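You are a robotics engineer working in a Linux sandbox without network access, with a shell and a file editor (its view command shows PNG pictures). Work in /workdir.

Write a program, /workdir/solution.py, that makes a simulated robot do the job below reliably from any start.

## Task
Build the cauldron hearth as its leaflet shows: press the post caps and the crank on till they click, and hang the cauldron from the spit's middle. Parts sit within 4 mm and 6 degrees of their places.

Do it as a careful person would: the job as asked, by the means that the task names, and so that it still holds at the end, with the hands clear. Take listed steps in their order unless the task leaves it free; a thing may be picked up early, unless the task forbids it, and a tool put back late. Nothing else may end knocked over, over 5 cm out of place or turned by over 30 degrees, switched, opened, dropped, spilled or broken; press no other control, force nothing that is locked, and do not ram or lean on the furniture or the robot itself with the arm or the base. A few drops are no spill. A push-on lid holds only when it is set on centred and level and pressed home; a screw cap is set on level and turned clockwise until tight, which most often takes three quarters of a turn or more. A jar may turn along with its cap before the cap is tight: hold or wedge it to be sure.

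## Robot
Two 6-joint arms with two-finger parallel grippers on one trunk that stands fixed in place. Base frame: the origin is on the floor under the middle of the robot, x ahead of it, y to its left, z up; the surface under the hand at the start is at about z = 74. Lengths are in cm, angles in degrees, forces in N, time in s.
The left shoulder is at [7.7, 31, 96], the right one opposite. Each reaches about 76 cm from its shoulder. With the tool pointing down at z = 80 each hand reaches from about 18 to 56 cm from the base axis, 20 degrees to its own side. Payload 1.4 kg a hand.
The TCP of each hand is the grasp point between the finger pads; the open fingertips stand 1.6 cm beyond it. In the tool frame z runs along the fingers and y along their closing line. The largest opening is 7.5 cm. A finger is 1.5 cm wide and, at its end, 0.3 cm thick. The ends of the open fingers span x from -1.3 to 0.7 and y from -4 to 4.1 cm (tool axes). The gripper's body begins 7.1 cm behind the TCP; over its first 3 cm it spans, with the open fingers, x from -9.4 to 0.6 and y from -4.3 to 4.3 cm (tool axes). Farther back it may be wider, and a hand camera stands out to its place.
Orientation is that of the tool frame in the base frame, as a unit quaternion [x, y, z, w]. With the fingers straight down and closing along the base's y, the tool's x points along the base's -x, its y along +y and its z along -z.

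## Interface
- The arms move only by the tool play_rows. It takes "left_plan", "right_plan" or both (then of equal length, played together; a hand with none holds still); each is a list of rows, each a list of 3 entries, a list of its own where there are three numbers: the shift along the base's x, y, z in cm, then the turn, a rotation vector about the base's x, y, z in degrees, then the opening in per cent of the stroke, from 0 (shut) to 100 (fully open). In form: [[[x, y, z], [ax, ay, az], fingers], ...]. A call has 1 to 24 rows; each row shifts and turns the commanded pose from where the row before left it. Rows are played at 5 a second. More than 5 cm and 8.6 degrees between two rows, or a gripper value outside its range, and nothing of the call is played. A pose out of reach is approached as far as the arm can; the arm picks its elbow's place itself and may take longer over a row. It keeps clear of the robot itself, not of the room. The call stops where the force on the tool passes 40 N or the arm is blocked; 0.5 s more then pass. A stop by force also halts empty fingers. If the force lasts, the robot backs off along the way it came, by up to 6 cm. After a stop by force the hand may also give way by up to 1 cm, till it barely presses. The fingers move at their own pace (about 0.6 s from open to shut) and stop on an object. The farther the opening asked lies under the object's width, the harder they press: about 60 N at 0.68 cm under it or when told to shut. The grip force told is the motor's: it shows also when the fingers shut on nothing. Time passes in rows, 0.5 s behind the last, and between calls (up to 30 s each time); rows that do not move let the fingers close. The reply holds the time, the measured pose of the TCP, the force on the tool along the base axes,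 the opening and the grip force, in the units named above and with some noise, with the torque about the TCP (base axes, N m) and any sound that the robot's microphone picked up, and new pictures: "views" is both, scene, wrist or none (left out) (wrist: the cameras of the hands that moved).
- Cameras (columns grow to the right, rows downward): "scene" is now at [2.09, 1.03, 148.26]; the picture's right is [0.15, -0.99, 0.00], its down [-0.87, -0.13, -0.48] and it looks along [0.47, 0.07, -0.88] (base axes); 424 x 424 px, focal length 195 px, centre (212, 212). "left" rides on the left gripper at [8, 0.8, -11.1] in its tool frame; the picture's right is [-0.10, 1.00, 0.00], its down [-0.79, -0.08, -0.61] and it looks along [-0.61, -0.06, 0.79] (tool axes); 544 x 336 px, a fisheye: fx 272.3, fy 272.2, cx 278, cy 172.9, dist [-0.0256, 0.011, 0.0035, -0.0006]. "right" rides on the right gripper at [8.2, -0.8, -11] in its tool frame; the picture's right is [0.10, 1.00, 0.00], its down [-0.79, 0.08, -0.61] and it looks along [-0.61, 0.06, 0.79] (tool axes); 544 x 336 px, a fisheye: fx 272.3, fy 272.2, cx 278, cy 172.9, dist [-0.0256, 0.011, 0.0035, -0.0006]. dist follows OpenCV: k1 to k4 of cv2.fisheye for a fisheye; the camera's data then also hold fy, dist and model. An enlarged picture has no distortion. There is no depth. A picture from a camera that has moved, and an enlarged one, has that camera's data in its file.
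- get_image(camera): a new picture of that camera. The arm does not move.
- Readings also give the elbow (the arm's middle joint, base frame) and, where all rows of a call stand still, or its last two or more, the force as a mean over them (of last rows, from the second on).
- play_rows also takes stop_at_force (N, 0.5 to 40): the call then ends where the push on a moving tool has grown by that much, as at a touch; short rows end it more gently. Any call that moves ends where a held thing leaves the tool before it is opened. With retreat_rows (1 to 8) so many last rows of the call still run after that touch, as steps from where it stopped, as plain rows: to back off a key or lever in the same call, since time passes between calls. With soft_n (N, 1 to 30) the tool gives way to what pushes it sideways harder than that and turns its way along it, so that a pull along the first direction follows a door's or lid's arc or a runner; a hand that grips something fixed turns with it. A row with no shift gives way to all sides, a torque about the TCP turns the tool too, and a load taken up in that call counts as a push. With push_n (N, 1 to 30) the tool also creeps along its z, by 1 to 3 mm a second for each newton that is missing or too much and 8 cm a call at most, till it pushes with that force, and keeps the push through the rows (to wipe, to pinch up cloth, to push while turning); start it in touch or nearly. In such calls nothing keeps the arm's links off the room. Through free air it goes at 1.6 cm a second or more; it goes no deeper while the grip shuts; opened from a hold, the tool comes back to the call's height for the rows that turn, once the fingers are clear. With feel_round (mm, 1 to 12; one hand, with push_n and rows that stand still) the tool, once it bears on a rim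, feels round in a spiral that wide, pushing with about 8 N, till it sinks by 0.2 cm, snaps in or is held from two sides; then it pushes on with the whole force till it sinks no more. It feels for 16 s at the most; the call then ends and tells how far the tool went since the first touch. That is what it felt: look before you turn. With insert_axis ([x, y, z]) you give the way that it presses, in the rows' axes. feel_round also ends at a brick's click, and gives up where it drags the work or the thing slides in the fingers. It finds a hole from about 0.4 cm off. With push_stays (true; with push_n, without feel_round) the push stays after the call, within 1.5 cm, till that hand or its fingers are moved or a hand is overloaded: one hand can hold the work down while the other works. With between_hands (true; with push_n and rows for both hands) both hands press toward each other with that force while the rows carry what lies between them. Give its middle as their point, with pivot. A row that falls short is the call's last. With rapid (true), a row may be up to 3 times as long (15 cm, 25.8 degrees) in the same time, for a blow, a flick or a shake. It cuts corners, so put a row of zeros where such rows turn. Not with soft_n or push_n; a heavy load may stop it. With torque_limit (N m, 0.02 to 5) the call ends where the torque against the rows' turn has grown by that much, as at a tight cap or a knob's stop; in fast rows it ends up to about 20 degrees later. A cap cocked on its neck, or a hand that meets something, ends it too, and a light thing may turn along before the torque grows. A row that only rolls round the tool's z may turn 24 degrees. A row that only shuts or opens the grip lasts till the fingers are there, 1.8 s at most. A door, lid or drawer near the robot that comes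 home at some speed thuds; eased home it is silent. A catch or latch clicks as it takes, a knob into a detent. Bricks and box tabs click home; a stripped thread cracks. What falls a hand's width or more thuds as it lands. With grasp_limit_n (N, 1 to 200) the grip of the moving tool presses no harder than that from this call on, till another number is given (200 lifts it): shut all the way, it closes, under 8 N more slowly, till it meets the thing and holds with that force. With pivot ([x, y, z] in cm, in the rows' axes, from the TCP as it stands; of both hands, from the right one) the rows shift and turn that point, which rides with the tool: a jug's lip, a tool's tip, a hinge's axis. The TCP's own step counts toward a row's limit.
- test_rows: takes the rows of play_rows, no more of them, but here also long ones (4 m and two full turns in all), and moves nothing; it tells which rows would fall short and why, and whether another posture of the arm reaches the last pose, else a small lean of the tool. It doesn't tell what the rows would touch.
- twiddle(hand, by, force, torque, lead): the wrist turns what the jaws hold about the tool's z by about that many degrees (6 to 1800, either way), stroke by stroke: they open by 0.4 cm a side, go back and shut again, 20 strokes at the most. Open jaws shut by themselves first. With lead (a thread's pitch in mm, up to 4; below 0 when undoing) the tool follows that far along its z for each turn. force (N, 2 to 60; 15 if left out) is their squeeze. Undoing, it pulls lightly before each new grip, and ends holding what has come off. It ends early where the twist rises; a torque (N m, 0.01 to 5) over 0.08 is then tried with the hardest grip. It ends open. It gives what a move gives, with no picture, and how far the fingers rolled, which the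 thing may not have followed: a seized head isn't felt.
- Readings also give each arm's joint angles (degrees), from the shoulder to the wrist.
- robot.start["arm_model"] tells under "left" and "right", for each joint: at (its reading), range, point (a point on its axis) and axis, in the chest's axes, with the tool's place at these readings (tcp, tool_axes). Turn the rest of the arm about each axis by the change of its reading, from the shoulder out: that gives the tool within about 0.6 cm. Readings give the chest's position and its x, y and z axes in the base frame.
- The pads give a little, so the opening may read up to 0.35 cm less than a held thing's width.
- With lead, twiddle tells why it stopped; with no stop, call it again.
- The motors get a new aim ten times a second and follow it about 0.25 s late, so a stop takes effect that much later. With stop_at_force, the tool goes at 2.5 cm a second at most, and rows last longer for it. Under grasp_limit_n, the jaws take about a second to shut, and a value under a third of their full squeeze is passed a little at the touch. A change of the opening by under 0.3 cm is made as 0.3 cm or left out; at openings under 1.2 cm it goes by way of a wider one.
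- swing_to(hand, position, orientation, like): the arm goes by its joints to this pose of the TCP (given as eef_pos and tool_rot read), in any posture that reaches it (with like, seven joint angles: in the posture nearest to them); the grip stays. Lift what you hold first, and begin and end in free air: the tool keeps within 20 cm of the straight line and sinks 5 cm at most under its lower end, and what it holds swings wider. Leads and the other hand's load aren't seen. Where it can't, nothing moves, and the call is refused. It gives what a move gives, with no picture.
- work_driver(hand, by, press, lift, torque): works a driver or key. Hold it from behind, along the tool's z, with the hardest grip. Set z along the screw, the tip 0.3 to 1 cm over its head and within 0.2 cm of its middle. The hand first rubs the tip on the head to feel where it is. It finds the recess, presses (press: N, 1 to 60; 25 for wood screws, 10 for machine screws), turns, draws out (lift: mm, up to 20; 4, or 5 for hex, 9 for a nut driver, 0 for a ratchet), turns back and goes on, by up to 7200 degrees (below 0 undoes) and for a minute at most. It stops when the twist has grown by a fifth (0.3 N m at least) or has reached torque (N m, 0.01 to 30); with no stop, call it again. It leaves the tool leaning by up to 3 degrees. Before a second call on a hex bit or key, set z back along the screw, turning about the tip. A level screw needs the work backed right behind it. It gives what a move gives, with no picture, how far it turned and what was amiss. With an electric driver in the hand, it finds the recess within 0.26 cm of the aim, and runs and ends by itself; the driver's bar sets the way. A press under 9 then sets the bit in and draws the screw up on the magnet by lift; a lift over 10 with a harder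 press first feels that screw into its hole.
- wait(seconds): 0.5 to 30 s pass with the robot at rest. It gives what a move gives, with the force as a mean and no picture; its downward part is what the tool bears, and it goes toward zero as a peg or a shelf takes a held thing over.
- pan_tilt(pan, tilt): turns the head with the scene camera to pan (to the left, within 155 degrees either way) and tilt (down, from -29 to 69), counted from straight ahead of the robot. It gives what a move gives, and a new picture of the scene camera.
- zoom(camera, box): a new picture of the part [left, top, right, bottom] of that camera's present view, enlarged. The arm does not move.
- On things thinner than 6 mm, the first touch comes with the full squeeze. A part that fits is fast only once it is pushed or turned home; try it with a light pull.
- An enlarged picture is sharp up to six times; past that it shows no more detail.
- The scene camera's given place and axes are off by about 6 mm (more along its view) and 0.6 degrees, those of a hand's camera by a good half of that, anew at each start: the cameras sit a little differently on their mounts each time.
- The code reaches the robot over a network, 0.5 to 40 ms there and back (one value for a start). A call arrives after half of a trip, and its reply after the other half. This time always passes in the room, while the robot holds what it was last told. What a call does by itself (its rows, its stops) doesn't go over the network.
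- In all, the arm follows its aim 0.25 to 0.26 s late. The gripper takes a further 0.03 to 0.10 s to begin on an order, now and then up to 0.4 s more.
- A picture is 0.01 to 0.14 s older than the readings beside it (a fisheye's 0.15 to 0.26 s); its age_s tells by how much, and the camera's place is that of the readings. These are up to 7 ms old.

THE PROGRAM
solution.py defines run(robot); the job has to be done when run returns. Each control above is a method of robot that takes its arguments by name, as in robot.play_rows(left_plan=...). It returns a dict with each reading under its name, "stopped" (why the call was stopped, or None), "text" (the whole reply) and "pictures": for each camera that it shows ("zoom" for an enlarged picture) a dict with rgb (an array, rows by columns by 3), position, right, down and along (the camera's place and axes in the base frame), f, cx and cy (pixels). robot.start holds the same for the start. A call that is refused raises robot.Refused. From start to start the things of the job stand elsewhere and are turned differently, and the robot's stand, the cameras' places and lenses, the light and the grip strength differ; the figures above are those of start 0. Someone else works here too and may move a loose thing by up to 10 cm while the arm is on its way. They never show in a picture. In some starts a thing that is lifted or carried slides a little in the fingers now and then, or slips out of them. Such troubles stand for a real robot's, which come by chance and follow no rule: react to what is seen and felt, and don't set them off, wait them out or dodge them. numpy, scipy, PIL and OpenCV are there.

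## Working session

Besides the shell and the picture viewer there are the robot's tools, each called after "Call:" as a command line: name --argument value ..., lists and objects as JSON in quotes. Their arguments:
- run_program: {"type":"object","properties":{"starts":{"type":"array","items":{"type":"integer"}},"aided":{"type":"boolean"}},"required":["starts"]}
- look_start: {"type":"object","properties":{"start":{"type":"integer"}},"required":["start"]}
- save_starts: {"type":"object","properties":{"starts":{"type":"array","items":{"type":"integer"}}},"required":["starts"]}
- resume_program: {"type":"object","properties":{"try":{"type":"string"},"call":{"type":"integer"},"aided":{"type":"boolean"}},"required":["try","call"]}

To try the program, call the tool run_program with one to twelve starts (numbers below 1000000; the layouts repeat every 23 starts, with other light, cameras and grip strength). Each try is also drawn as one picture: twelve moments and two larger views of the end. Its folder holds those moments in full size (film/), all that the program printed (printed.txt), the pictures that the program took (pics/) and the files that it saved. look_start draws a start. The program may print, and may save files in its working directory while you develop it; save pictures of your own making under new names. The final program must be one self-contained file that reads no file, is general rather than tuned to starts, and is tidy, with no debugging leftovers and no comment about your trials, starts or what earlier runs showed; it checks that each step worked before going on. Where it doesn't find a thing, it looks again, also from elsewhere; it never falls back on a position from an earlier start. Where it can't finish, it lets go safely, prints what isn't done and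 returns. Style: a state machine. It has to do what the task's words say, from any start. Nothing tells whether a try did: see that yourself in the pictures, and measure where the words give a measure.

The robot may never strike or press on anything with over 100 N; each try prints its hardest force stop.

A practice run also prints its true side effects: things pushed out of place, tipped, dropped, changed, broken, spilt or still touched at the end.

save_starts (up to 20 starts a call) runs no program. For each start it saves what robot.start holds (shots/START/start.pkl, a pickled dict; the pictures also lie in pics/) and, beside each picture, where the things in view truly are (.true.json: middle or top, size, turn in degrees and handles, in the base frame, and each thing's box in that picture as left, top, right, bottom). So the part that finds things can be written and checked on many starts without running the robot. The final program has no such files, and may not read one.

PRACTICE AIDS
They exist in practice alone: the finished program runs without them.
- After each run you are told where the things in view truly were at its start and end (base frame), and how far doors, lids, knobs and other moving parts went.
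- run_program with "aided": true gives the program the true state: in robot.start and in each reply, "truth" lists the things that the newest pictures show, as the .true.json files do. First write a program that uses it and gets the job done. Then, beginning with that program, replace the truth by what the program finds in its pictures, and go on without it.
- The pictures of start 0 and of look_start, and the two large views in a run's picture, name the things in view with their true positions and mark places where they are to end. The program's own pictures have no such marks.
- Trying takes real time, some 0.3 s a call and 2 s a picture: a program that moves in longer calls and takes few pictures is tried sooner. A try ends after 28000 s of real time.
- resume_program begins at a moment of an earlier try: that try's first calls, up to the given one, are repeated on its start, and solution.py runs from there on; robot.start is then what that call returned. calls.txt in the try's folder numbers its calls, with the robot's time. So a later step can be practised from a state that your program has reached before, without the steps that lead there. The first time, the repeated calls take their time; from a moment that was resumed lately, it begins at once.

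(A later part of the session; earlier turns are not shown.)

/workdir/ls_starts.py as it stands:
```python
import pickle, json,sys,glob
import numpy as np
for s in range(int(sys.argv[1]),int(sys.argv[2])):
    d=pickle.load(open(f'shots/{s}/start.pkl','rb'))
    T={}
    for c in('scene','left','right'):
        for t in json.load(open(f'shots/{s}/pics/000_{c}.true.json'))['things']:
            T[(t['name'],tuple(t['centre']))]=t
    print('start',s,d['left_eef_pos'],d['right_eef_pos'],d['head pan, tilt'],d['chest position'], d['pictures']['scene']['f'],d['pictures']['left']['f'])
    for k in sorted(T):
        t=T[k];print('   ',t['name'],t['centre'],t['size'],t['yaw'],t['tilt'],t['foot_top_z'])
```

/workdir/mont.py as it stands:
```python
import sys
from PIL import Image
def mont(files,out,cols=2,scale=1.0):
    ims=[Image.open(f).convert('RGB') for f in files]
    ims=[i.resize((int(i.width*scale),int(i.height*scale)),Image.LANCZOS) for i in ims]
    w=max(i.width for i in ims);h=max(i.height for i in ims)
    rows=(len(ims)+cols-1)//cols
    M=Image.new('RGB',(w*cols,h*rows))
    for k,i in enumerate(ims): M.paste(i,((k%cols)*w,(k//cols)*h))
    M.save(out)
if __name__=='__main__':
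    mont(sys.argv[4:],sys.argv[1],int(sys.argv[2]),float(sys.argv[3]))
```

View /workdir/v/a.png

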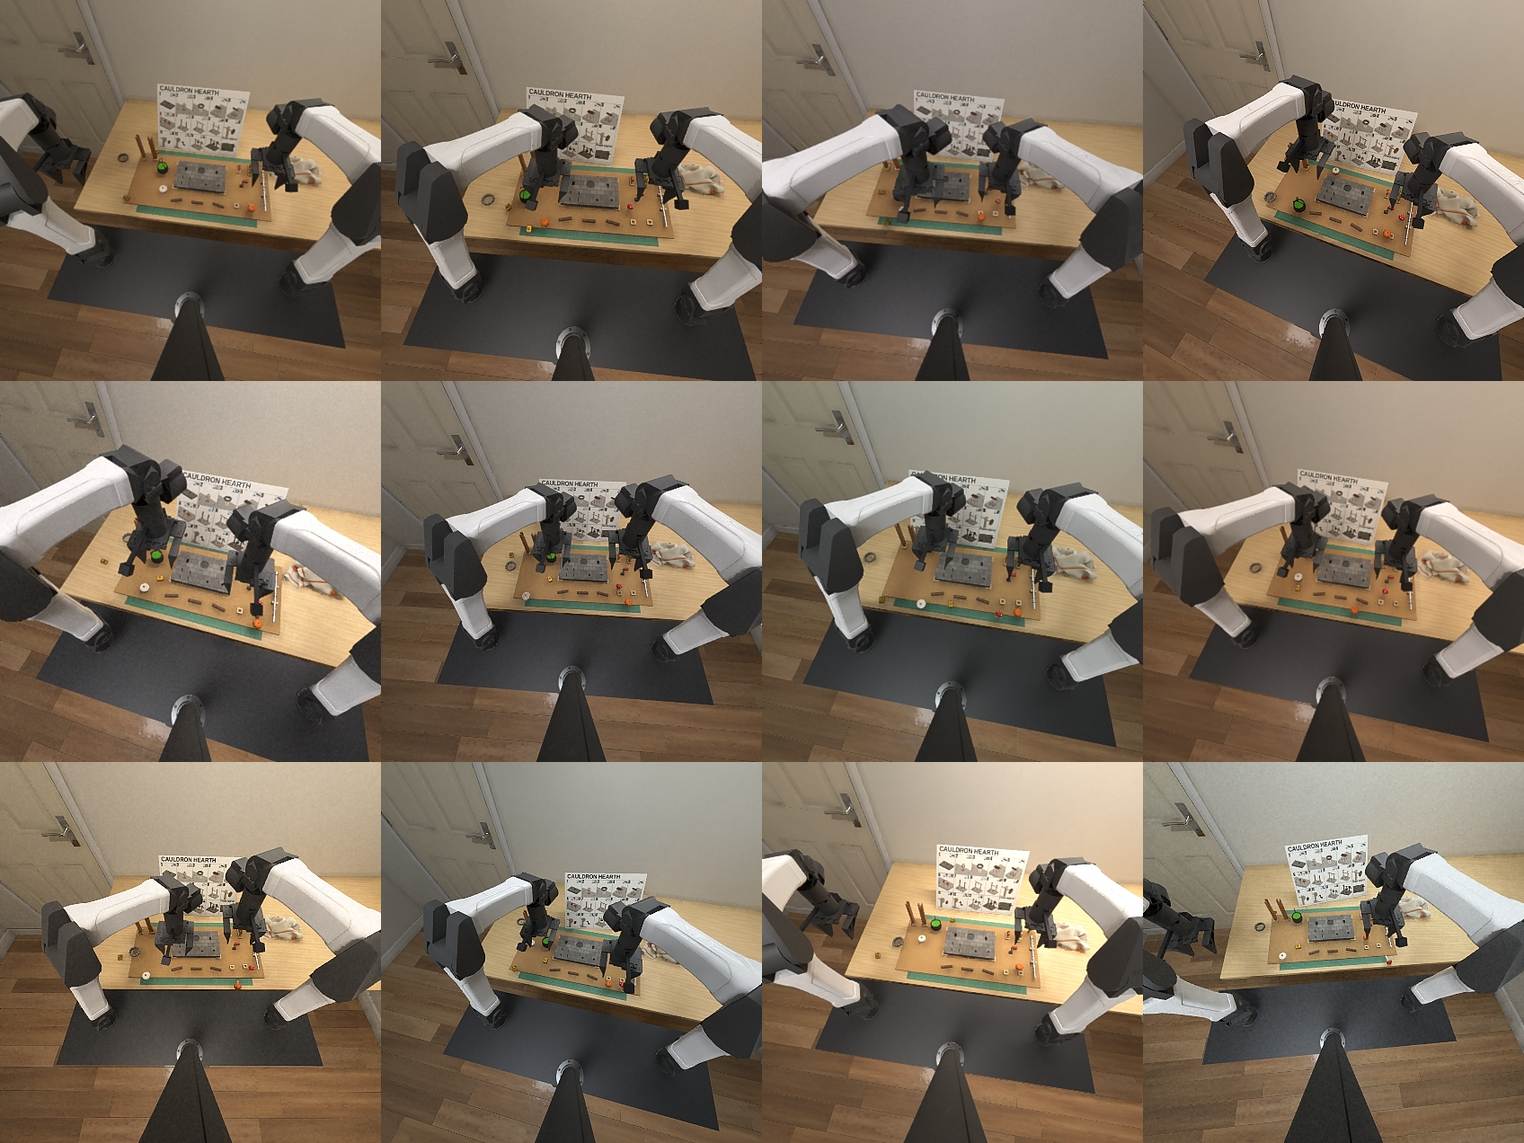

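```bash
cd /workdir; python3 ls_starts.py 6 12 | grep -v -e 'little spit' -e 'spit crank' -e 'spit bar' | cut -c1-110; pip list 2>/dev/null; which gcc g++ cc
```

```text
start 6 [31.66, 11.03, 97.14] [29.61, -15.68, 99.18] [9.0, 61.6] [-0.01, 0.01, 96.02] 205.1 272.3
    big spit gear [50.3, -21.9, 77.4] [5.0, 5.0, 0.8] 180.0 90 [74.9, 79.9]
    fire log [29.5, -7.5, 75.6] [1.4, 1.4, 5.4] 176.0 90 [74.9, 76.3]
    fire log [29.5, 2.0, 75.6] [1.4, 1.4, 5.4] 176.0 90 [74.9, 76.3]
    fire log [29.5, 11.5, 75.6] [1.4, 1.4, 5.4] 176.0 90 [74.9, 76.3]
    fire ring [42.8, 47.0, 74.7] [5.9, 5.9, 1.4] -177.0 0 [74.0, 75.3]
    flame light [23.8, 17.1, 76.4] [3.5, 3.5, 3.8] -25.0 21 [73.8, 79.0]
    forked post [51.1, 26.2, 83.0] [1.2, 2.0, 16.2] 0.0 0 [74.9, 91.1]
    forked post [51.1, 32.0, 83.0] [1.2, 2.0, 16.2] -90.0 0 [74.9, 91.1]
    hook cauldron [52.2, 19.8, 79.9] [5.7, 5.6, 10.1] 9.0 0 [74.9, 85.0]
    little pumpkin [26.0, -21.1, 77.2] [3.4, 3.4, 4.7] 43.0 0 [74.9, 79.6]
    little toadstool [24.4, -14.0, 76.5] [2.7, 2.7, 5.0] -71.0 0 [74.0, 79.0]
    post cap [23.5, 34.2, 75.1] [2.0, 2.8, 2.3] 105.0 0 [74.0, 76.2]
    post cap [25.8, 5.4, 76.0] [2.0, 2.8, 2.3] 104.0 0 [74.9, 77.1]
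start 7 [29.49, 15.76, 97.12] [30.77, -12.94, 97.12] [9.1, 61.5] [0.01, 0.01, 96.0] 193.7 272.3
    big spit gear [50.3, -21.9, 77.4] [5.0, 5.0, 0.8] 180.0 90 [74.9, 79.9]
    fire log [29.5, -7.5, 75.6] [1.4, 1.4, 5.4] 178.0 90 [74.9, 76.3]
    fire log [29.5, 2.0, 75.6] [1.4, 1.4, 5.4] 178.0 90 [74.9, 76.3]
    fire log [29.5, 11.5, 75.6] [1.4, 1.4, 5.4] 178.0 90 [74.9, 76.3]
    fire ring [37.7, 45.0, 74.7] [5.9, 5.9, 1.4] 137.0 0 [74.0, 75.3]
    flame light [35.6, 22.6, 76.8] [3.5, 3.5, 3.8] -166.0 0 [74.9, 78.7]
    forked post [51.1, 26.2, 83.0] [1.2, 2.0, 16.2] 0.0 0 [74.9, 91.1]
    forked post [51.1, 32.0, 83.0] [1.2, 2.0, 16.2] -90.0 0 [74.9, 91.1]
    hearth slab [43.3, 2.0, 77.2] [24.0, 15.0, 4.6] -90.0 0 [74.9, 79.5]
    hook cauldron [50.3, 20.0, 79.9] [5.7, 5.6, 10.1] -70.0 0 [74.9, 85.0]
    little pumpkin [24.5, -4.6, 76.3] [3.4, 3.4, 4.7] 178.0 0 [74.0, 78.7]
    little toadstool [34.5, -16.6, 77.4] [2.7, 2.7, 5.0] -143.0 0 [74.9, 79.9]
    post cap [30.6, 21.6, 76.0] [2.0, 2.8, 2.3] -85.0 0 [74.9, 77.1]
start 8 [27.04, 4.76, 97.12] [29.02, -16.76, 102.5] [0.6, 62.8] [0.02, 0.02, 95.99] 176.2 272.3
    big spit gear [50.3, -26.9, 77.4] [5.0, 5.0, 0.8] 180.0 90 [74.9, 79.9]
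    fire log [29.5, -12.5, 75.6] [1.4, 1.4, 5.4] 179.0 90 [74.9, 76.3]
    fire log [29.5, -3.0, 75.6] [1.4, 1.4, 5.4] 179.0 90 [74.9, 76.3]
    fire log [29.5, 6.5, 75.6] [1.4, 1.4, 5.4] 179.0 90 [74.9, 76.3]
    fire ring [38.8, 28.7, 75.6] [5.9, 5.9, 1.4] 14.0 0 [74.9, 76.2]
    flame light [25.6, 20.8, 76.8] [3.5, 3.5, 3.8] 81.0 0 [74.9, 78.7]
    forked post [51.1, 21.2, 83.0] [1.2, 2.0, 16.2] 0.0 0 [74.9, 91.1]
    forked post [51.1, 27.0, 83.0] [1.2, 2.0, 16.2] -90.0 0 [74.9, 91.1]
    hook cauldron [50.3, 15.0, 79.9] [5.7, 5.6, 10.1] -70.0 0 [74.9, 85.0]
    little pumpkin [21.3, -22.0, 75.9] [3.4, 3.4, 4.7] 48.0 122 [72.8, 79.1]
    little toadstool [29.0, -28.9, 77.4] [2.7, 2.7, 5.0] -4.0 0 [74.9, 79.9]
    post cap [33.5, 12.8, 76.0] [2.0, 2.8, 2.3] 24.0 0 [74.9, 77.1]
    post cap [36.0, 36.0, 75.1] [2.0, 2.8, 2.3] -84.0 0 [74.0, 76.2]
start 9 [33.78, 20.48, 97.11] [25.9, -8.33, 99.75] [12.0, 58.3] [0.0, -0.0, 96.01] 178.0 272.3
    big spit gear [55.3, -16.9, 77.4] [5.0, 5.0, 0.8] 180.0 90 [74.9, 79.9]
    fire log [34.5, -2.5, 75.6] [1.4, 1.4, 5.4] 177.0 90 [74.9, 76.3]
    fire log [34.5, 7.0, 75.6] [1.4, 1.4, 5.4] 177.0 90 [74.9, 76.3]
    fire log [34.5, 16.5, 75.6] [1.4, 1.4, 5.4] 177.0 90 [74.9, 76.3]
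    fire ring [62.2, 45.6, 74.7] [5.9, 5.9, 1.4] 112.0 0 [74.0, 75.3]
    flame light [47.2, 33.2, 76.8] [3.5, 3.5, 3.8] 78.0 0 [74.9, 78.7]
    forked post [56.1, 31.2, 83.0] [1.2, 2.0, 16.2] 0.0 0 [74.9, 91.1]
    forked post [56.1, 37.0, 83.0] [1.2, 2.0, 16.2] -90.0 0 [74.9, 91.1]
    hook cauldron [48.7, 24.6, 79.9] [5.7, 5.6, 10.1] 124.0 0 [74.9, 85.0]
    little pumpkin [31.9, -10.5, 77.2] [3.4, 3.4, 4.7] -113.0 0 [74.9, 79.6]
    little toadstool [32.6, -16.4, 77.4] [2.7, 2.7, 5.0] 162.0 0 [74.9, 79.9]
    post cap [30.9, 36.9, 76.0] [2.0, 2.8, 2.3] 126.0 0 [74.9, 77.1]
    post cap [38.6, 22.7, 76.0] [2.0, 2.8, 2.3] 89.0 0 [74.9, 77.1]
start 10 [28.15, 43.82, 96.98] [33.73, -21.1, 96.88] [6.8, 63.7] [0.01, -0.03, 96.0] 187.0 272.3
    big spit gear [50.3, -26.9, 77.4] [5.0, 5.0, 0.8] 180.0 90 [74.9, 79.9]
    fire log [29.5, -12.5, 75.6] [1.4, 1.4, 5.4] 177.0 90 [74.9, 76.3]
    fire log [29.5, -3.0, 75.6] [1.4, 1.4, 5.4] 177.0 90 [74.9, 76.3]
    fire log [29.5, 6.5, 75.6] [1.4, 1.4, 5.4] 178.0 90 [74.9, 76.3]
    fire ring [39.5, 32.3, 75.2] [5.9, 5.9, 1.4] -85.0 10 [74.0, 76.4]
    flame light [42.2, 20.7, 76.8] [3.5, 3.5, 3.8] -131.0 0 [74.9, 78.7]
    forked post [51.1, 21.2, 83.0] [1.2, 2.0, 16.2] 0.0 0 [74.9, 91.1]
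    forked post [51.1, 27.0, 83.0] [1.2, 2.0, 16.2] -90.0 0 [74.9, 91.1]
    hook cauldron [50.3, 15.0, 79.9] [5.7, 5.6, 10.1] -70.0 0 [74.9, 85.0]
    little pumpkin [33.0, -25.9, 77.2] [3.4, 3.4, 4.7] 114.0 0 [74.9, 79.6]
    little toadstool [54.1, -32.1, 77.4] [2.7, 2.7, 5.0] 161.0 0 [74.9, 79.9]
    post cap [31.0, 40.1, 75.1] [2.0, 2.8, 2.3] 113.0 0 [74.0, 76.2]
    post cap [56.0, 7.2, 75.8] [2.0, 2.8, 2.3] -107.0 29 [74.0, 77.6]
start 11 [27.97, 43.95, 96.97] [27.78, -18.58, 101.14] [-4.7, 65.6] [-0.01, -0.01, 96.0] 172.2 272.3
    big spit gear [55.3, -26.9, 77.4] [5.0, 5.0, 0.8] 180.0 90 [74.9, 79.9]
    fire log [34.5, -12.5, 75.6] [1.4, 1.4, 5.4] 177.0 90 [74.9, 76.3]
    fire log [34.5, -3.0, 75.6] [1.4, 1.4, 5.4] 177.0 90 [74.9, 76.3]
    fire log [34.5, 6.5, 75.6] [1.4, 1.4, 5.4] 177.0 90 [74.9, 76.3]
    fire ring [52.9, 36.2, 74.7] [5.9, 5.9, 1.4] -129.0 0 [74.0, 75.3]
    flame light [33.3, 22.0, 76.8] [3.5, 3.5, 3.8] -86.0 0 [74.9, 78.7]
    forked post [56.1, 21.2, 83.0] [1.2, 2.0, 16.2] 0.0 0 [74.9, 91.1]
    forked post [56.1, 27.0, 83.0] [1.2, 2.0, 16.2] -90.0 0 [74.9, 91.1]
    hook cauldron [55.3, 15.0, 79.9] [5.7, 5.6, 10.1] -70.0 0 [74.9, 85.0]
    little pumpkin [40.3, -20.9, 77.2] [3.4, 3.4, 4.7] 127.0 0 [74.9, 79.6]
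    little toadstool [27.8, -30.4, 75.0] [2.7, 2.7, 5.0] 158.0 77 [73.0, 77.1]
    post cap [38.4, 14.6, 76.0] [2.0, 2.8, 2.3] 7.0 0 [74.9, 77.1]
    post cap [61.8, 28.7, 75.6] [2.0, 2.8, 2.3] -105.0 23 [74.0, 77.2]which: no gcc in (/usr/local/sbin:/usr/local/bin:/usr/sbin:/usr/bin:/sbin:/bin)
which: no g++ in (/usr/local/sbin:/usr/local/bin:/usr/sbin:/usr/bin:/sbin:/bin)
which: no cc in (/usr/local/sbin:/usr/local/bin:/usr/sbin:/usr/bin:/sbin:/bin)
```

```bash
cd /workdir; cat > solution.py <<'EOF'
import numpy as np, pickle
from scipy.spatial.transform import Rotation as Rot
def run(robot):
    st={'r':robot.start}
    cmd={h:(np.array(robot.start[h+'_eef_pos']),Rot.from_quat(robot.start[h+'_tool_rot'])) for h in('left','right')}
    def go(h,p,R,op=100,views='none'):
        p0,R0=cmd[h]; d=np.array(p)-p0; rv=(R*R0.inv()).as_rotvec(degrees=True)
        n=int(max(1,np.ceil(np.linalg.norm(d)/4),np.ceil(np.linalg.norm(rv)/8)))
        rows=[[list(d/n),list(rv/n),op]]*n
        for i in range(0,n,24):
            r=robot.play_rows(**{h+'_plan':rows[i:i+24]},views=views if i+24>=n else 'none')
        cmd[h]=(np.array(p,float),R)
        print(h,p,r[h+'_eef_pos'],r[h+'_tool_rot'],r['stopped'],r[h+'_ft_force'],r[h+'_joint angles'])
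        return r
    D=Rot.from_quat([0,1,0,0])
    def ori(yaw,pitch): return Rot.from_euler('z',yaw,degrees=True)*Rot.from_euler('y',pitch,degrees=True)*D
    go('right',[30,-42,100],D)
    robot.pan_tilt(pan=0,tilt=58)
    for y in (150,200):
        for x in (100,160,220,280):
            robot.zoom(camera='scene',box=[x,y,x+70,y+70])
    go('right',[52,0,97],ori(0,-20),views='wrist')
    for y in (60,150,240):
        for x in (120,240,340):
            robot.zoom(camera='right',box=[x,y,x+130,y+90])
    go('right',[30,-42,100],D)
EOF
```

```text
(no output)
```

Call:
run_program --starts '[0]' --aided true

```text
start 0: the program ran to its end; ended at 9 s after 21 calls; force stops 0; side effects: none; picture: runs/003_start0/film.png
truly, at the start (base frame, cm): flame light middle [38.9, 18.5, 76.8], turned 100.0 degrees; fire ring middle [55.4, 43.7, 74.7], turned 94.0 degrees; forked post middle [56.1, 32.0, 83.0], turned -90.0 degrees; forked post middle [56.1, 26.2, 83.0], turned 0.0 degrees; spit bar middle [44.8, -28.0, 76.5], turned -90.0 degrees; big spit gear middle [55.3, -21.9, 77.4], turned 180.0 degrees; little spit gear middle [55.3, -16.4, 76.6], turned 180.0 degrees; hook cauldron middle [49.8, 20.9, 79.9], turned -131.0 degrees; fire log middle [34.5, 11.5, 75.6], turned 177.0 degrees; fire log middle [34.5, 2.0, 75.6], turned 177.0 degrees; fire log middle [34.5, -7.5, 75.6], turned 177.0 degrees; little pumpkin middle [34.0, -21.5, 77.2], turned -6.0 degrees; little toadstool middle [61.8, -28.7, 75.4], turned -86.0 degrees; post cap middle [32.5, 34.4, 76.0], turned -19.0 degrees; post cap middle [61.1, 27.2, 75.8], turned 142.0 degrees; spit crank middle [47.2, -19.0, 75.7], turned 0.0 degrees
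truly, at the end (base frame, cm): flame light middle [38.9, 18.5, 76.8], turned 100.0 degrees; fire ring middle [55.4, 43.7, 74.7], turned 94.0 degrees; forked post middle [56.1, 32.0, 83.0], turned -90.0 degrees; forked post middle [56.1, 26.2, 83.0], turned 0.0 degrees; spit bar middle [44.8, -28.0, 76.5], turned -90.0 degrees; big spit gear middle [55.3, -21.9, 77.4], turned 180.0 degrees; little spit gear middle [55.3, -16.4, 76.6], turned 180.0 degrees; hook cauldron middle [49.8, 20.9, 79.9], turned -131.0 degrees; fire log middle [34.5, 11.5, 75.6], turned 177.0 degrees; fire log middle [34.5, 2.0, 75.6], turned 177.0 degrees; fire log middle [34.5, -7.5, 75.6], turned 177.0 degrees; little pumpkin middle [34.0, -21.5, 77.2], turned -6.0 degrees; little toadstool middle [61.8, -28.7, 75.4], turned -86.0 degrees; post cap middle [32.5, 34.4, 76.0], turned -19.0 degrees; post cap middle [61.1, 27.2, 75.8], turned 142.0 degrees; spit crank middle [47.2, -19.0, 75.7], turned 0.0 degrees
right [30, -42, 100] [29.91, -42.1, 100.02] [0.001, 1.0, -0.002, 0.002] None [-0.9, 1.5, -1.1] [-23.1, 7.7, 0.0, 91.7, 80.3, 90.1, -23.0]
right [52, 0, 97] [51.41, -4.58, 98.68] [0.005, 0.978, 0.033, 0.206] None [-0.3, 0.5, -1.0] [29.6, 56.3, 0.0, 19.6, 81.3, 98.3, 28.5]
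right [30, -42, 100] [26.86, -48.01, 100.39] [0.0, 1.0, 0.002, -0.017] None [0.8, 0.1, 0.6] [-34.9, 10.1, 0.0, 88.5, 83.1, 91.0, -34.9]
```

```bash
cd /workdir; ls runs/003_start0/pics/*.png; python3 mont.py v/a.png 4 1.0 runs/003_start0/pics/00[2-9]_zoom.png;  python3 mont.py v/b.png 3 1.0 runs/003_start0/pics/01*_right.png runs/003_start0/pics/01*_zoom.png
```

```text
runs/003_start0/pics/000_left.png
runs/003_start0/pics/000_right.png
runs/003_start0/pics/000_scene.png
runs/003_start0/pics/002_scene.png
runs/003_start0/pics/003_zoom.png
runs/003_start0/pics/004_zoom.png
runs/003_start0/pics/005_zoom.png
runs/003_start0/pics/006_zoom.png
runs/003_start0/pics/007_zoom.png
runs/003_start0/pics/008_zoom.png
runs/003_start0/pics/009_zoom.png
runs/003_start0/pics/010_zoom.png
runs/003_start0/pics/011_right.png
runs/003_start0/pics/012_zoom.png
runs/003_start0/pics/013_zoom.png
runs/003_start0/pics/014_zoom.png
runs/003_start0/pics/015_zoom.png
runs/003_start0/pics/016_zoom.png
runs/003_start0/pics/017_zoom.png
runs/003_start0/pics/018_zoom.png
runs/003_start0/pics/019_zoom.png
runs/003_start0/pics/020_zoom.png
```

View /workdir/v/a.png

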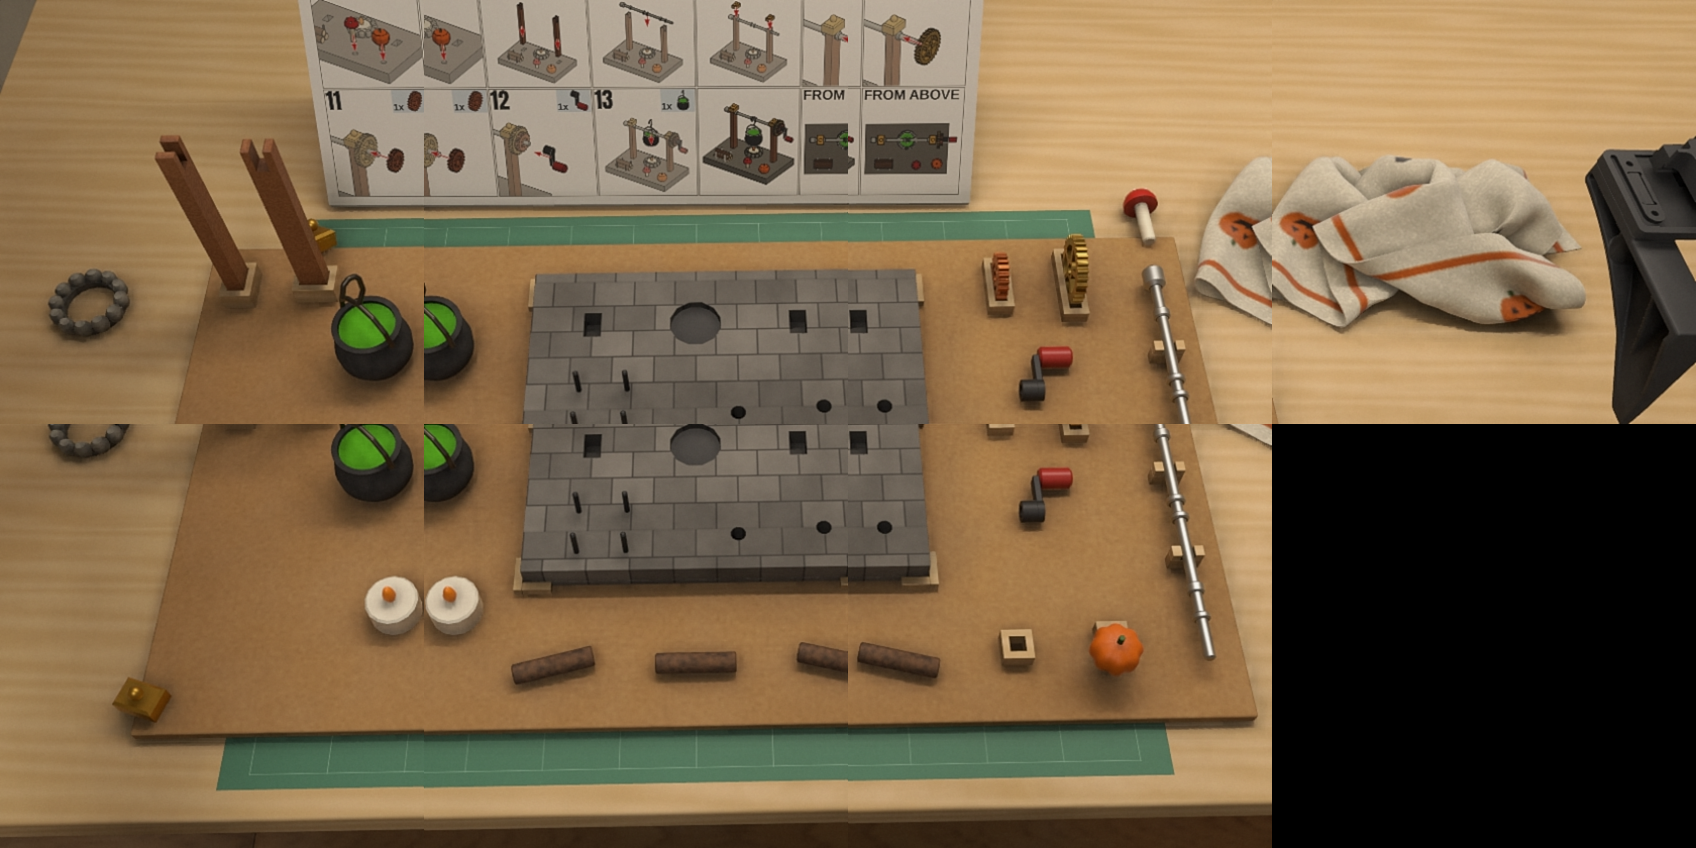

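View /workdir/v/b.png

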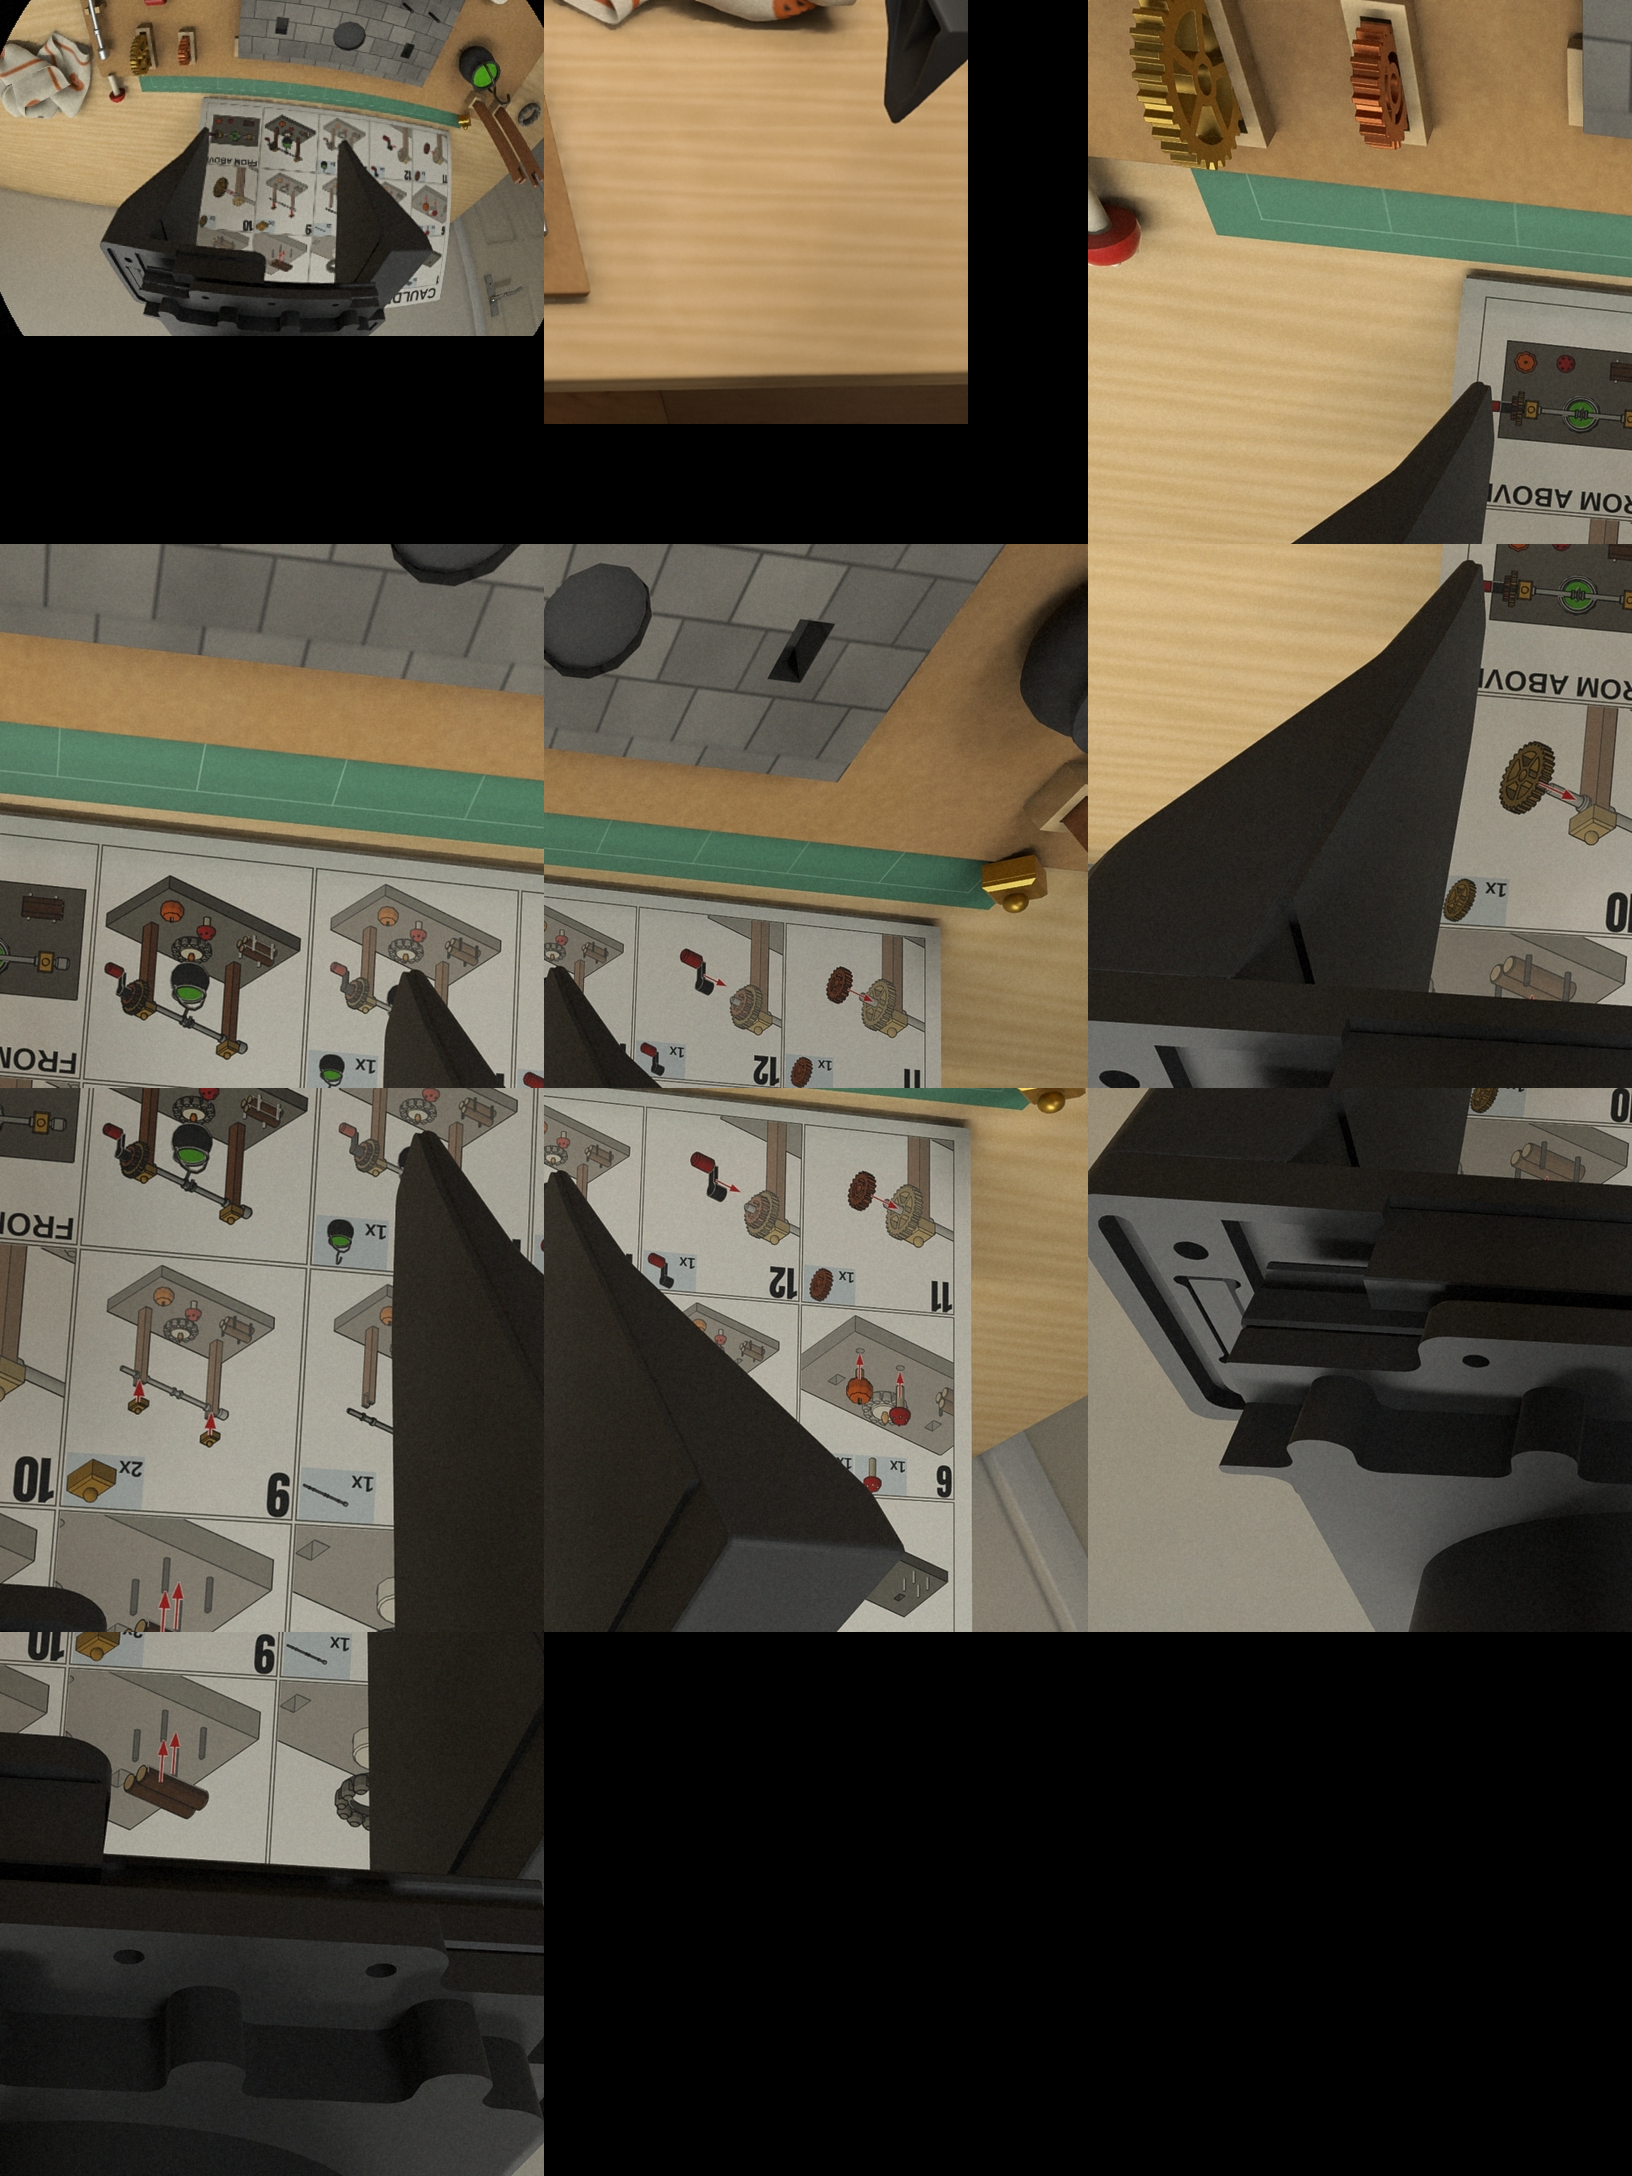

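```bash
cd /workdir; cat > k0.py <<'EOF'
import pickle, numpy as np
from scipy.spatial.transform import Rotation as Rot
np.set_printoptions(precision=3,suppress=True,linewidth=150)
def chain(m,q):
    P=np.array(m['point']);A=np.array(m['axis']);tcp=np.array(m['tcp']);R=np.array(m['tool_axes']).T
    P=P.copy();A=A.copy()
    for i in [0,1,3,4,5,6]:
        a=A[i]/np.linalg.norm(A[i]);r=Rot.from_rotvec(a*np.radians(q[i]-m['at'][i])).as_matrix()
        P[i+1:]=(P[i+1:]-P[i])@r.T+P[i];A[i+1:]=A[i+1:]@r.T;tcp=r@(tcp-P[i])+P[i];R=r@R
    return P,A,tcp,R
for s in (0,1,2):
    d=pickle.load(open(f'shots/{s}/start.pkl','rb'))
    for h in('left','right'):
        m=d['arm_model'][h]
        P,A,t,R=chain(m,[0,0,0,90,90,90,0])
        print(s,h);print(np.c_[P,A][[0,1,3,4,5,6]]);print(t,R.ravel())
        pic=d['pictures'][h];Rt=Rot.from_quat(d[h+'_tool_rot']).as_matrix()
        print(Rt.T@(pic['position']-np.array(d[h+'_eef_pos'])),Rt.T@pic['right'],Rt.T@pic['down'],Rt.T@pic['along'],pic['f'],pic['cx'],pic['cy'])
print(d['pictures']['left'].keys())
EOF
python3 k0.py; cat runs/003_start0/pics/012_zoom.json; cat runs/003_start0/calls.txt | head -5; python3 -c "
import cv2,scipy,numpy;print(cv2.__version__,scipy.__version__,numpy.__version__)"; lscpu | head -20
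```

```text
0 left
[[ 6.    30.    -4.09   0.     0.    -1.   ]
 [ 7.996 29.997 -0.     0.     1.     0.   ]
 [ 8.004 29.999 26.399  0.     1.     0.   ]
 [32.5   29.993 32.4    0.     1.     0.   ]
 [36.445 30.002 24.997  1.    -0.    -0.   ]
 [32.499 29.996 21.47   0.     0.     1.   ]]
[28.089 30.001  8.374] [-1. -0. -0. -0.  1. -0.  0.  0. -1.]
[  7.992   0.894 -11.131] [-0.096  0.995 -0.001] [-0.787 -0.076 -0.612] [-0.609 -0.058  0.791] 272.3 278.0 172.9
0 right
[[  6.    -30.     -4.09    0.      0.      1.   ]
 [  7.999 -30.      0.     -0.      1.      0.   ]
 [  7.999 -30.002  26.395  -0.      1.     -0.   ]
 [ 32.501 -29.998  32.401  -0.      1.     -0.   ]
 [ 36.453 -30.001  25.002  -1.     -0.      0.   ]
 [ 32.497 -30.002  21.471  -0.     -0.     -1.   ]]
[ 28.097 -30.002   8.364] [-1.  0. -0.  0.  1. -0.  0. -0. -1.]
[  8.182  -0.788 -11.046] [0.099 0.995 0.   ] [-0.787  0.079 -0.612] [-0.609  0.061  0.791] 272.3 278.0 172.9
1 left
[[ 6.    30.    -4.09   0.     0.    -1.   ]
 [ 8.    30.001  0.     0.     1.     0.   ]
 [ 8.002 29.992 26.4    0.     1.    -0.   ]
 [32.505 29.995 32.395  0.     1.    -0.   ]
 [36.45  29.996 24.995  1.     0.    -0.   ]
 [32.501 30.002 21.465  0.     0.     1.   ]]
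[28.102 29.995  8.371] [-1.  0. -0.  0.  1. -0.  0. -0. -1.]
[  8.056   0.881 -11.14 ] [-0.098  0.995  0.001] [-0.787 -0.077 -0.613] [-0.61  -0.061  0.79 ] 272.3 278.0 172.9
1 right
[[  6.    -30.     -4.09    0.      0.      1.   ]
 [  8.    -30.001   0.      0.      1.      0.   ]
 [  7.999 -29.991  26.401   0.      1.     -0.   ]
 [ 32.5   -30.001  32.398   0.      1.     -0.   ]
 [ 36.45  -29.997  24.991  -1.      0.      0.   ]
 [ 32.501 -30.003  21.468  -0.     -0.     -1.   ]]
[ 28.098 -30.001   8.369] [-1. -0. -0. -0.  1. -0.  0. -0. -1.]
[  8.069  -0.805 -11.153] [0.096 0.995 0.003] [-0.786  0.078 -0.613] [-0.61   0.057  0.79 ] 272.3 278.0 172.9
2 left
[[ 6.    30.    -4.09   0.     0.    -1.   ]
 [ 8.004 29.998  0.     0.     1.     0.   ]
 [ 8.002 29.993 26.398  0.     1.     0.   ]
 [32.503 30.001 32.397  0.     1.     0.   ]
 [36.448 30.002 24.996  1.    -0.    -0.   ]
 [32.506 30.002 21.467  0.     0.     1.   ]]
[28.097 30.006  8.366] [-1.  0. -0.  0.  1. -0.  0. -0. -1.]
[  8.078   0.915 -11.15 ] [-0.097  0.995  0.002] [-0.788 -0.076 -0.611] [-0.608 -0.061  0.791] 272.3 278.0 172.9
2 right
[[  6.    -30.     -4.09    0.      0.      1.   ]
 [  8.001 -29.996   0.     -0.      1.      0.   ]
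 [  8.004 -30.001  26.403  -0.      1.      0.   ]
 [ 32.498 -29.995  32.4    -0.      1.      0.   ]
 [ 36.447 -30.001  24.999  -1.     -0.      0.   ]
 [ 32.496 -30.     21.47   -0.     -0.     -1.   ]]
[ 28.097 -29.999   8.366] [-1. -0. -0. -0.  1. -0.  0. -0. -1.]
[  8.048  -0.778 -11.184] [ 0.096  0.995 -0.001] [-0.788  0.076 -0.612] [-0.609  0.059  0.791] 272.3 278.0 172.9
dict_keys(['position', 'right', 'down', 'along', 'f', 'cx', 'cy', 'fy', 'dist', 'model', 'age_s', 'rgb'])
{"position": [39.47, -5.9, 105.47], "right": [-0.0946, 0.9951, 0.0293], "down": [0.4688, 0.0186, 0.883], "along": [0.8781, 0.0973, -0.4684], "f": 891.0, "cx": 635.9, "cy": 536.9, "age_s": 0.23}1 1.8 s play_rows
2 2.9 s pan_tilt
3 2.9 s zoom
4 2.9 s zoom
5 2.9 s zoom
4.12.0 1.16.1 2.3.5bash: lscpu: command not found
```

```bash
cd /workdir; mkdir -p lab; cat > lab/base.py <<'EOF'
import numpy as np, pickle, time
from scipy.spatial.transform import Rotation as Rot
np.set_printoptions(precision=2,suppress=True,linewidth=170)
def rot(ax,deg):
    return Rot.from_rotvec(np.radians(deg)*np.array(ax,float)).as_matrix()
X,Y,Z=np.eye(3)
DOWN=np.diag([-1.,1,-1])
def pose(R,p):
    T=np.eye(4);T[:3,:3]=R;T[:3,3]=p;return T
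SIDE={'left':1,'right':-1}
def jsign(h): s=SIDE[h];return np.array([-s,1,1,1,s,s])
HOME=np.array([0,0,90,90,90,0.])
def geom(h):
    y=30*SIDE[h]
    P=np.array([[6,y,91.9],[8,y,96],[8,y,122.4],[32.5,y,128.4],[32.5,y,121],[32.5,y,117.47]])
    return P,np.array([Z,Y,Y,Y,X,Z]),pose(DOWN,[28.1,y,104.37])
def fk(h,q):
    P,A,T0=geom(h);a=(np.array(q)-HOME)*jsign(h);T=np.eye(4)
    for i in range(6):
        R=rot(A[i],a[i]);T=T@pose(R,P[i]-R@P[i])
    return T@T0
def ik(h,T):
    R=T[:3,:3];W=T[:3,3]+R@np.array([-4.4,0,-16.63]);y=30*SIDE[h]
    a1=np.degrees(np.arctan2(W[1]-y,W[0]-6));R1=rot(Z,a1).T
    M=R1@R@DOWN
    pit,a5,a6=Rot.from_matrix(M).as_euler('YXZ',degrees=True)
    w=R1@(W-np.array([6,y,96]));j=w+rot(Y,pit)@np.array([0,0,7.4])-np.array([2,0,0])
    d=np.hypot(j[0],j[2]);L1=26.4;L2=np.hypot(24.5,6)
    c=(d*d-L1*L1-L2*L2)/(2*L1*L2)
    if abs(c)>1:return None
    e=np.degrees(np.arccos(c));a3=e-np.degrees(np.arctan2(24.5,6))
    a2=np.degrees(np.arctan2(j[0],j[2])-np.arctan2(L2*np.sin(np.radians(e)),L1+L2*c))
    return HOME+jsign(h)*np.array([a1,a2,a3,pit-a2-a3,a5,a6])
LO=np.array([-148,-88,2,-88,2,-118]);HI=np.array([173,118,175,88,178,118])
def ok(q,m=3): return q is not None and np.all(q>LO+m) and np.all(q<HI-m)
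def ori(yaw=0,pitch=0,roll=0): return rot(Z,yaw)@rot(Y,-pitch)@rot(X,roll)@DOWN
def read(r,h): return pose(Rot.from_quat(r[h+'_tool_rot']).as_matrix(),r[h+'_eef_pos'])
def joints(r,h): return np.array(r[h+'_joint angles'])[[0,1,3,4,5,6]]
def diff(A,B): return A[:3,3]-B[:3,3],Rot.from_matrix(A[:3,:3]@B[:3,:3].T).as_rotvec(degrees=True)
EOF
cat > lab/e1.py <<'EOF'
def run(robot):
    r=robot.start
    for h in SIDE: print(h,diff(fk(h,joints(r,h)),read(r,h)),ik(h,read(r,h))-joints(r,h))
    h='right';cmd=read(r,h)
    def step(d,rv=(0,0,0),n=1,hold=0,show=False,**kw):
        nonlocal cmd
        t=time.time()
        rows=[[list(map(float,np.array(d)/n)),list(map(float,np.array(rv)/n)),100]]*n+[[[0,0,0],[0,0,0],100]]*hold
        r=robot.play_rows(**{h+'_plan':rows},**kw)
        cmd=pose(Rot.from_rotvec(rv,degrees=True).as_matrix()@cmd[:3,:3],cmd[:3,3]+d)
        print(d,rv,n,hold,'err',*diff(read(r,h),cmd),'F',r[h+'_ft_force'],r['time'],r['stopped'],'fk',diff(fk(h,joints(r,h)),read(r,h))[0],'%.2f'%(time.time()-t))
        if show: print(r['text'])
        return r
    step([0,0,0],show=True)
    step([5,-10,-5],n=5);step([0,0,0],hold=3);step([0,0,0],hold=3)
    for ax in (X,Y,Z):
        for k in range(6): step(ax*0.05)
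        for k in range(6): step(-ax*0.05)
    for ax in (X,Y,Z):
        for k in range(3): step([0,0,0],ax*0.5)
        for k in range(3): step([0,0,0],-ax*0.5)
    for k in range(3):
        step([8,0,0],n=3);step([0,0,5],n=3);step([-8,0,0],n=3);step([0,0,-5],n=3)
    step([25,0,10],n=10,show=True);step([0,0,0]);step([-25,0,-10],n=10)
    t=time.time();robot.zoom(camera='right',box=[120,0,456,336]);print(time.time()-t)
    t=time.time();robot.zoom(camera='right',box=[220,100,320,200]);print(time.time()-t)
    t=time.time();robot.zoom(camera='scene',box=[220,100,320,200]);print(time.time()-t)
    t=time.time();robot.get_image(camera='right');print(time.time()-t)
    print(robot.test_rows(right_plan=[[[30,0,0],[0,0,0],100]]))
EOF
cat lab/base.py lab/e1.py > solution.py
```

```text
(no output)
```

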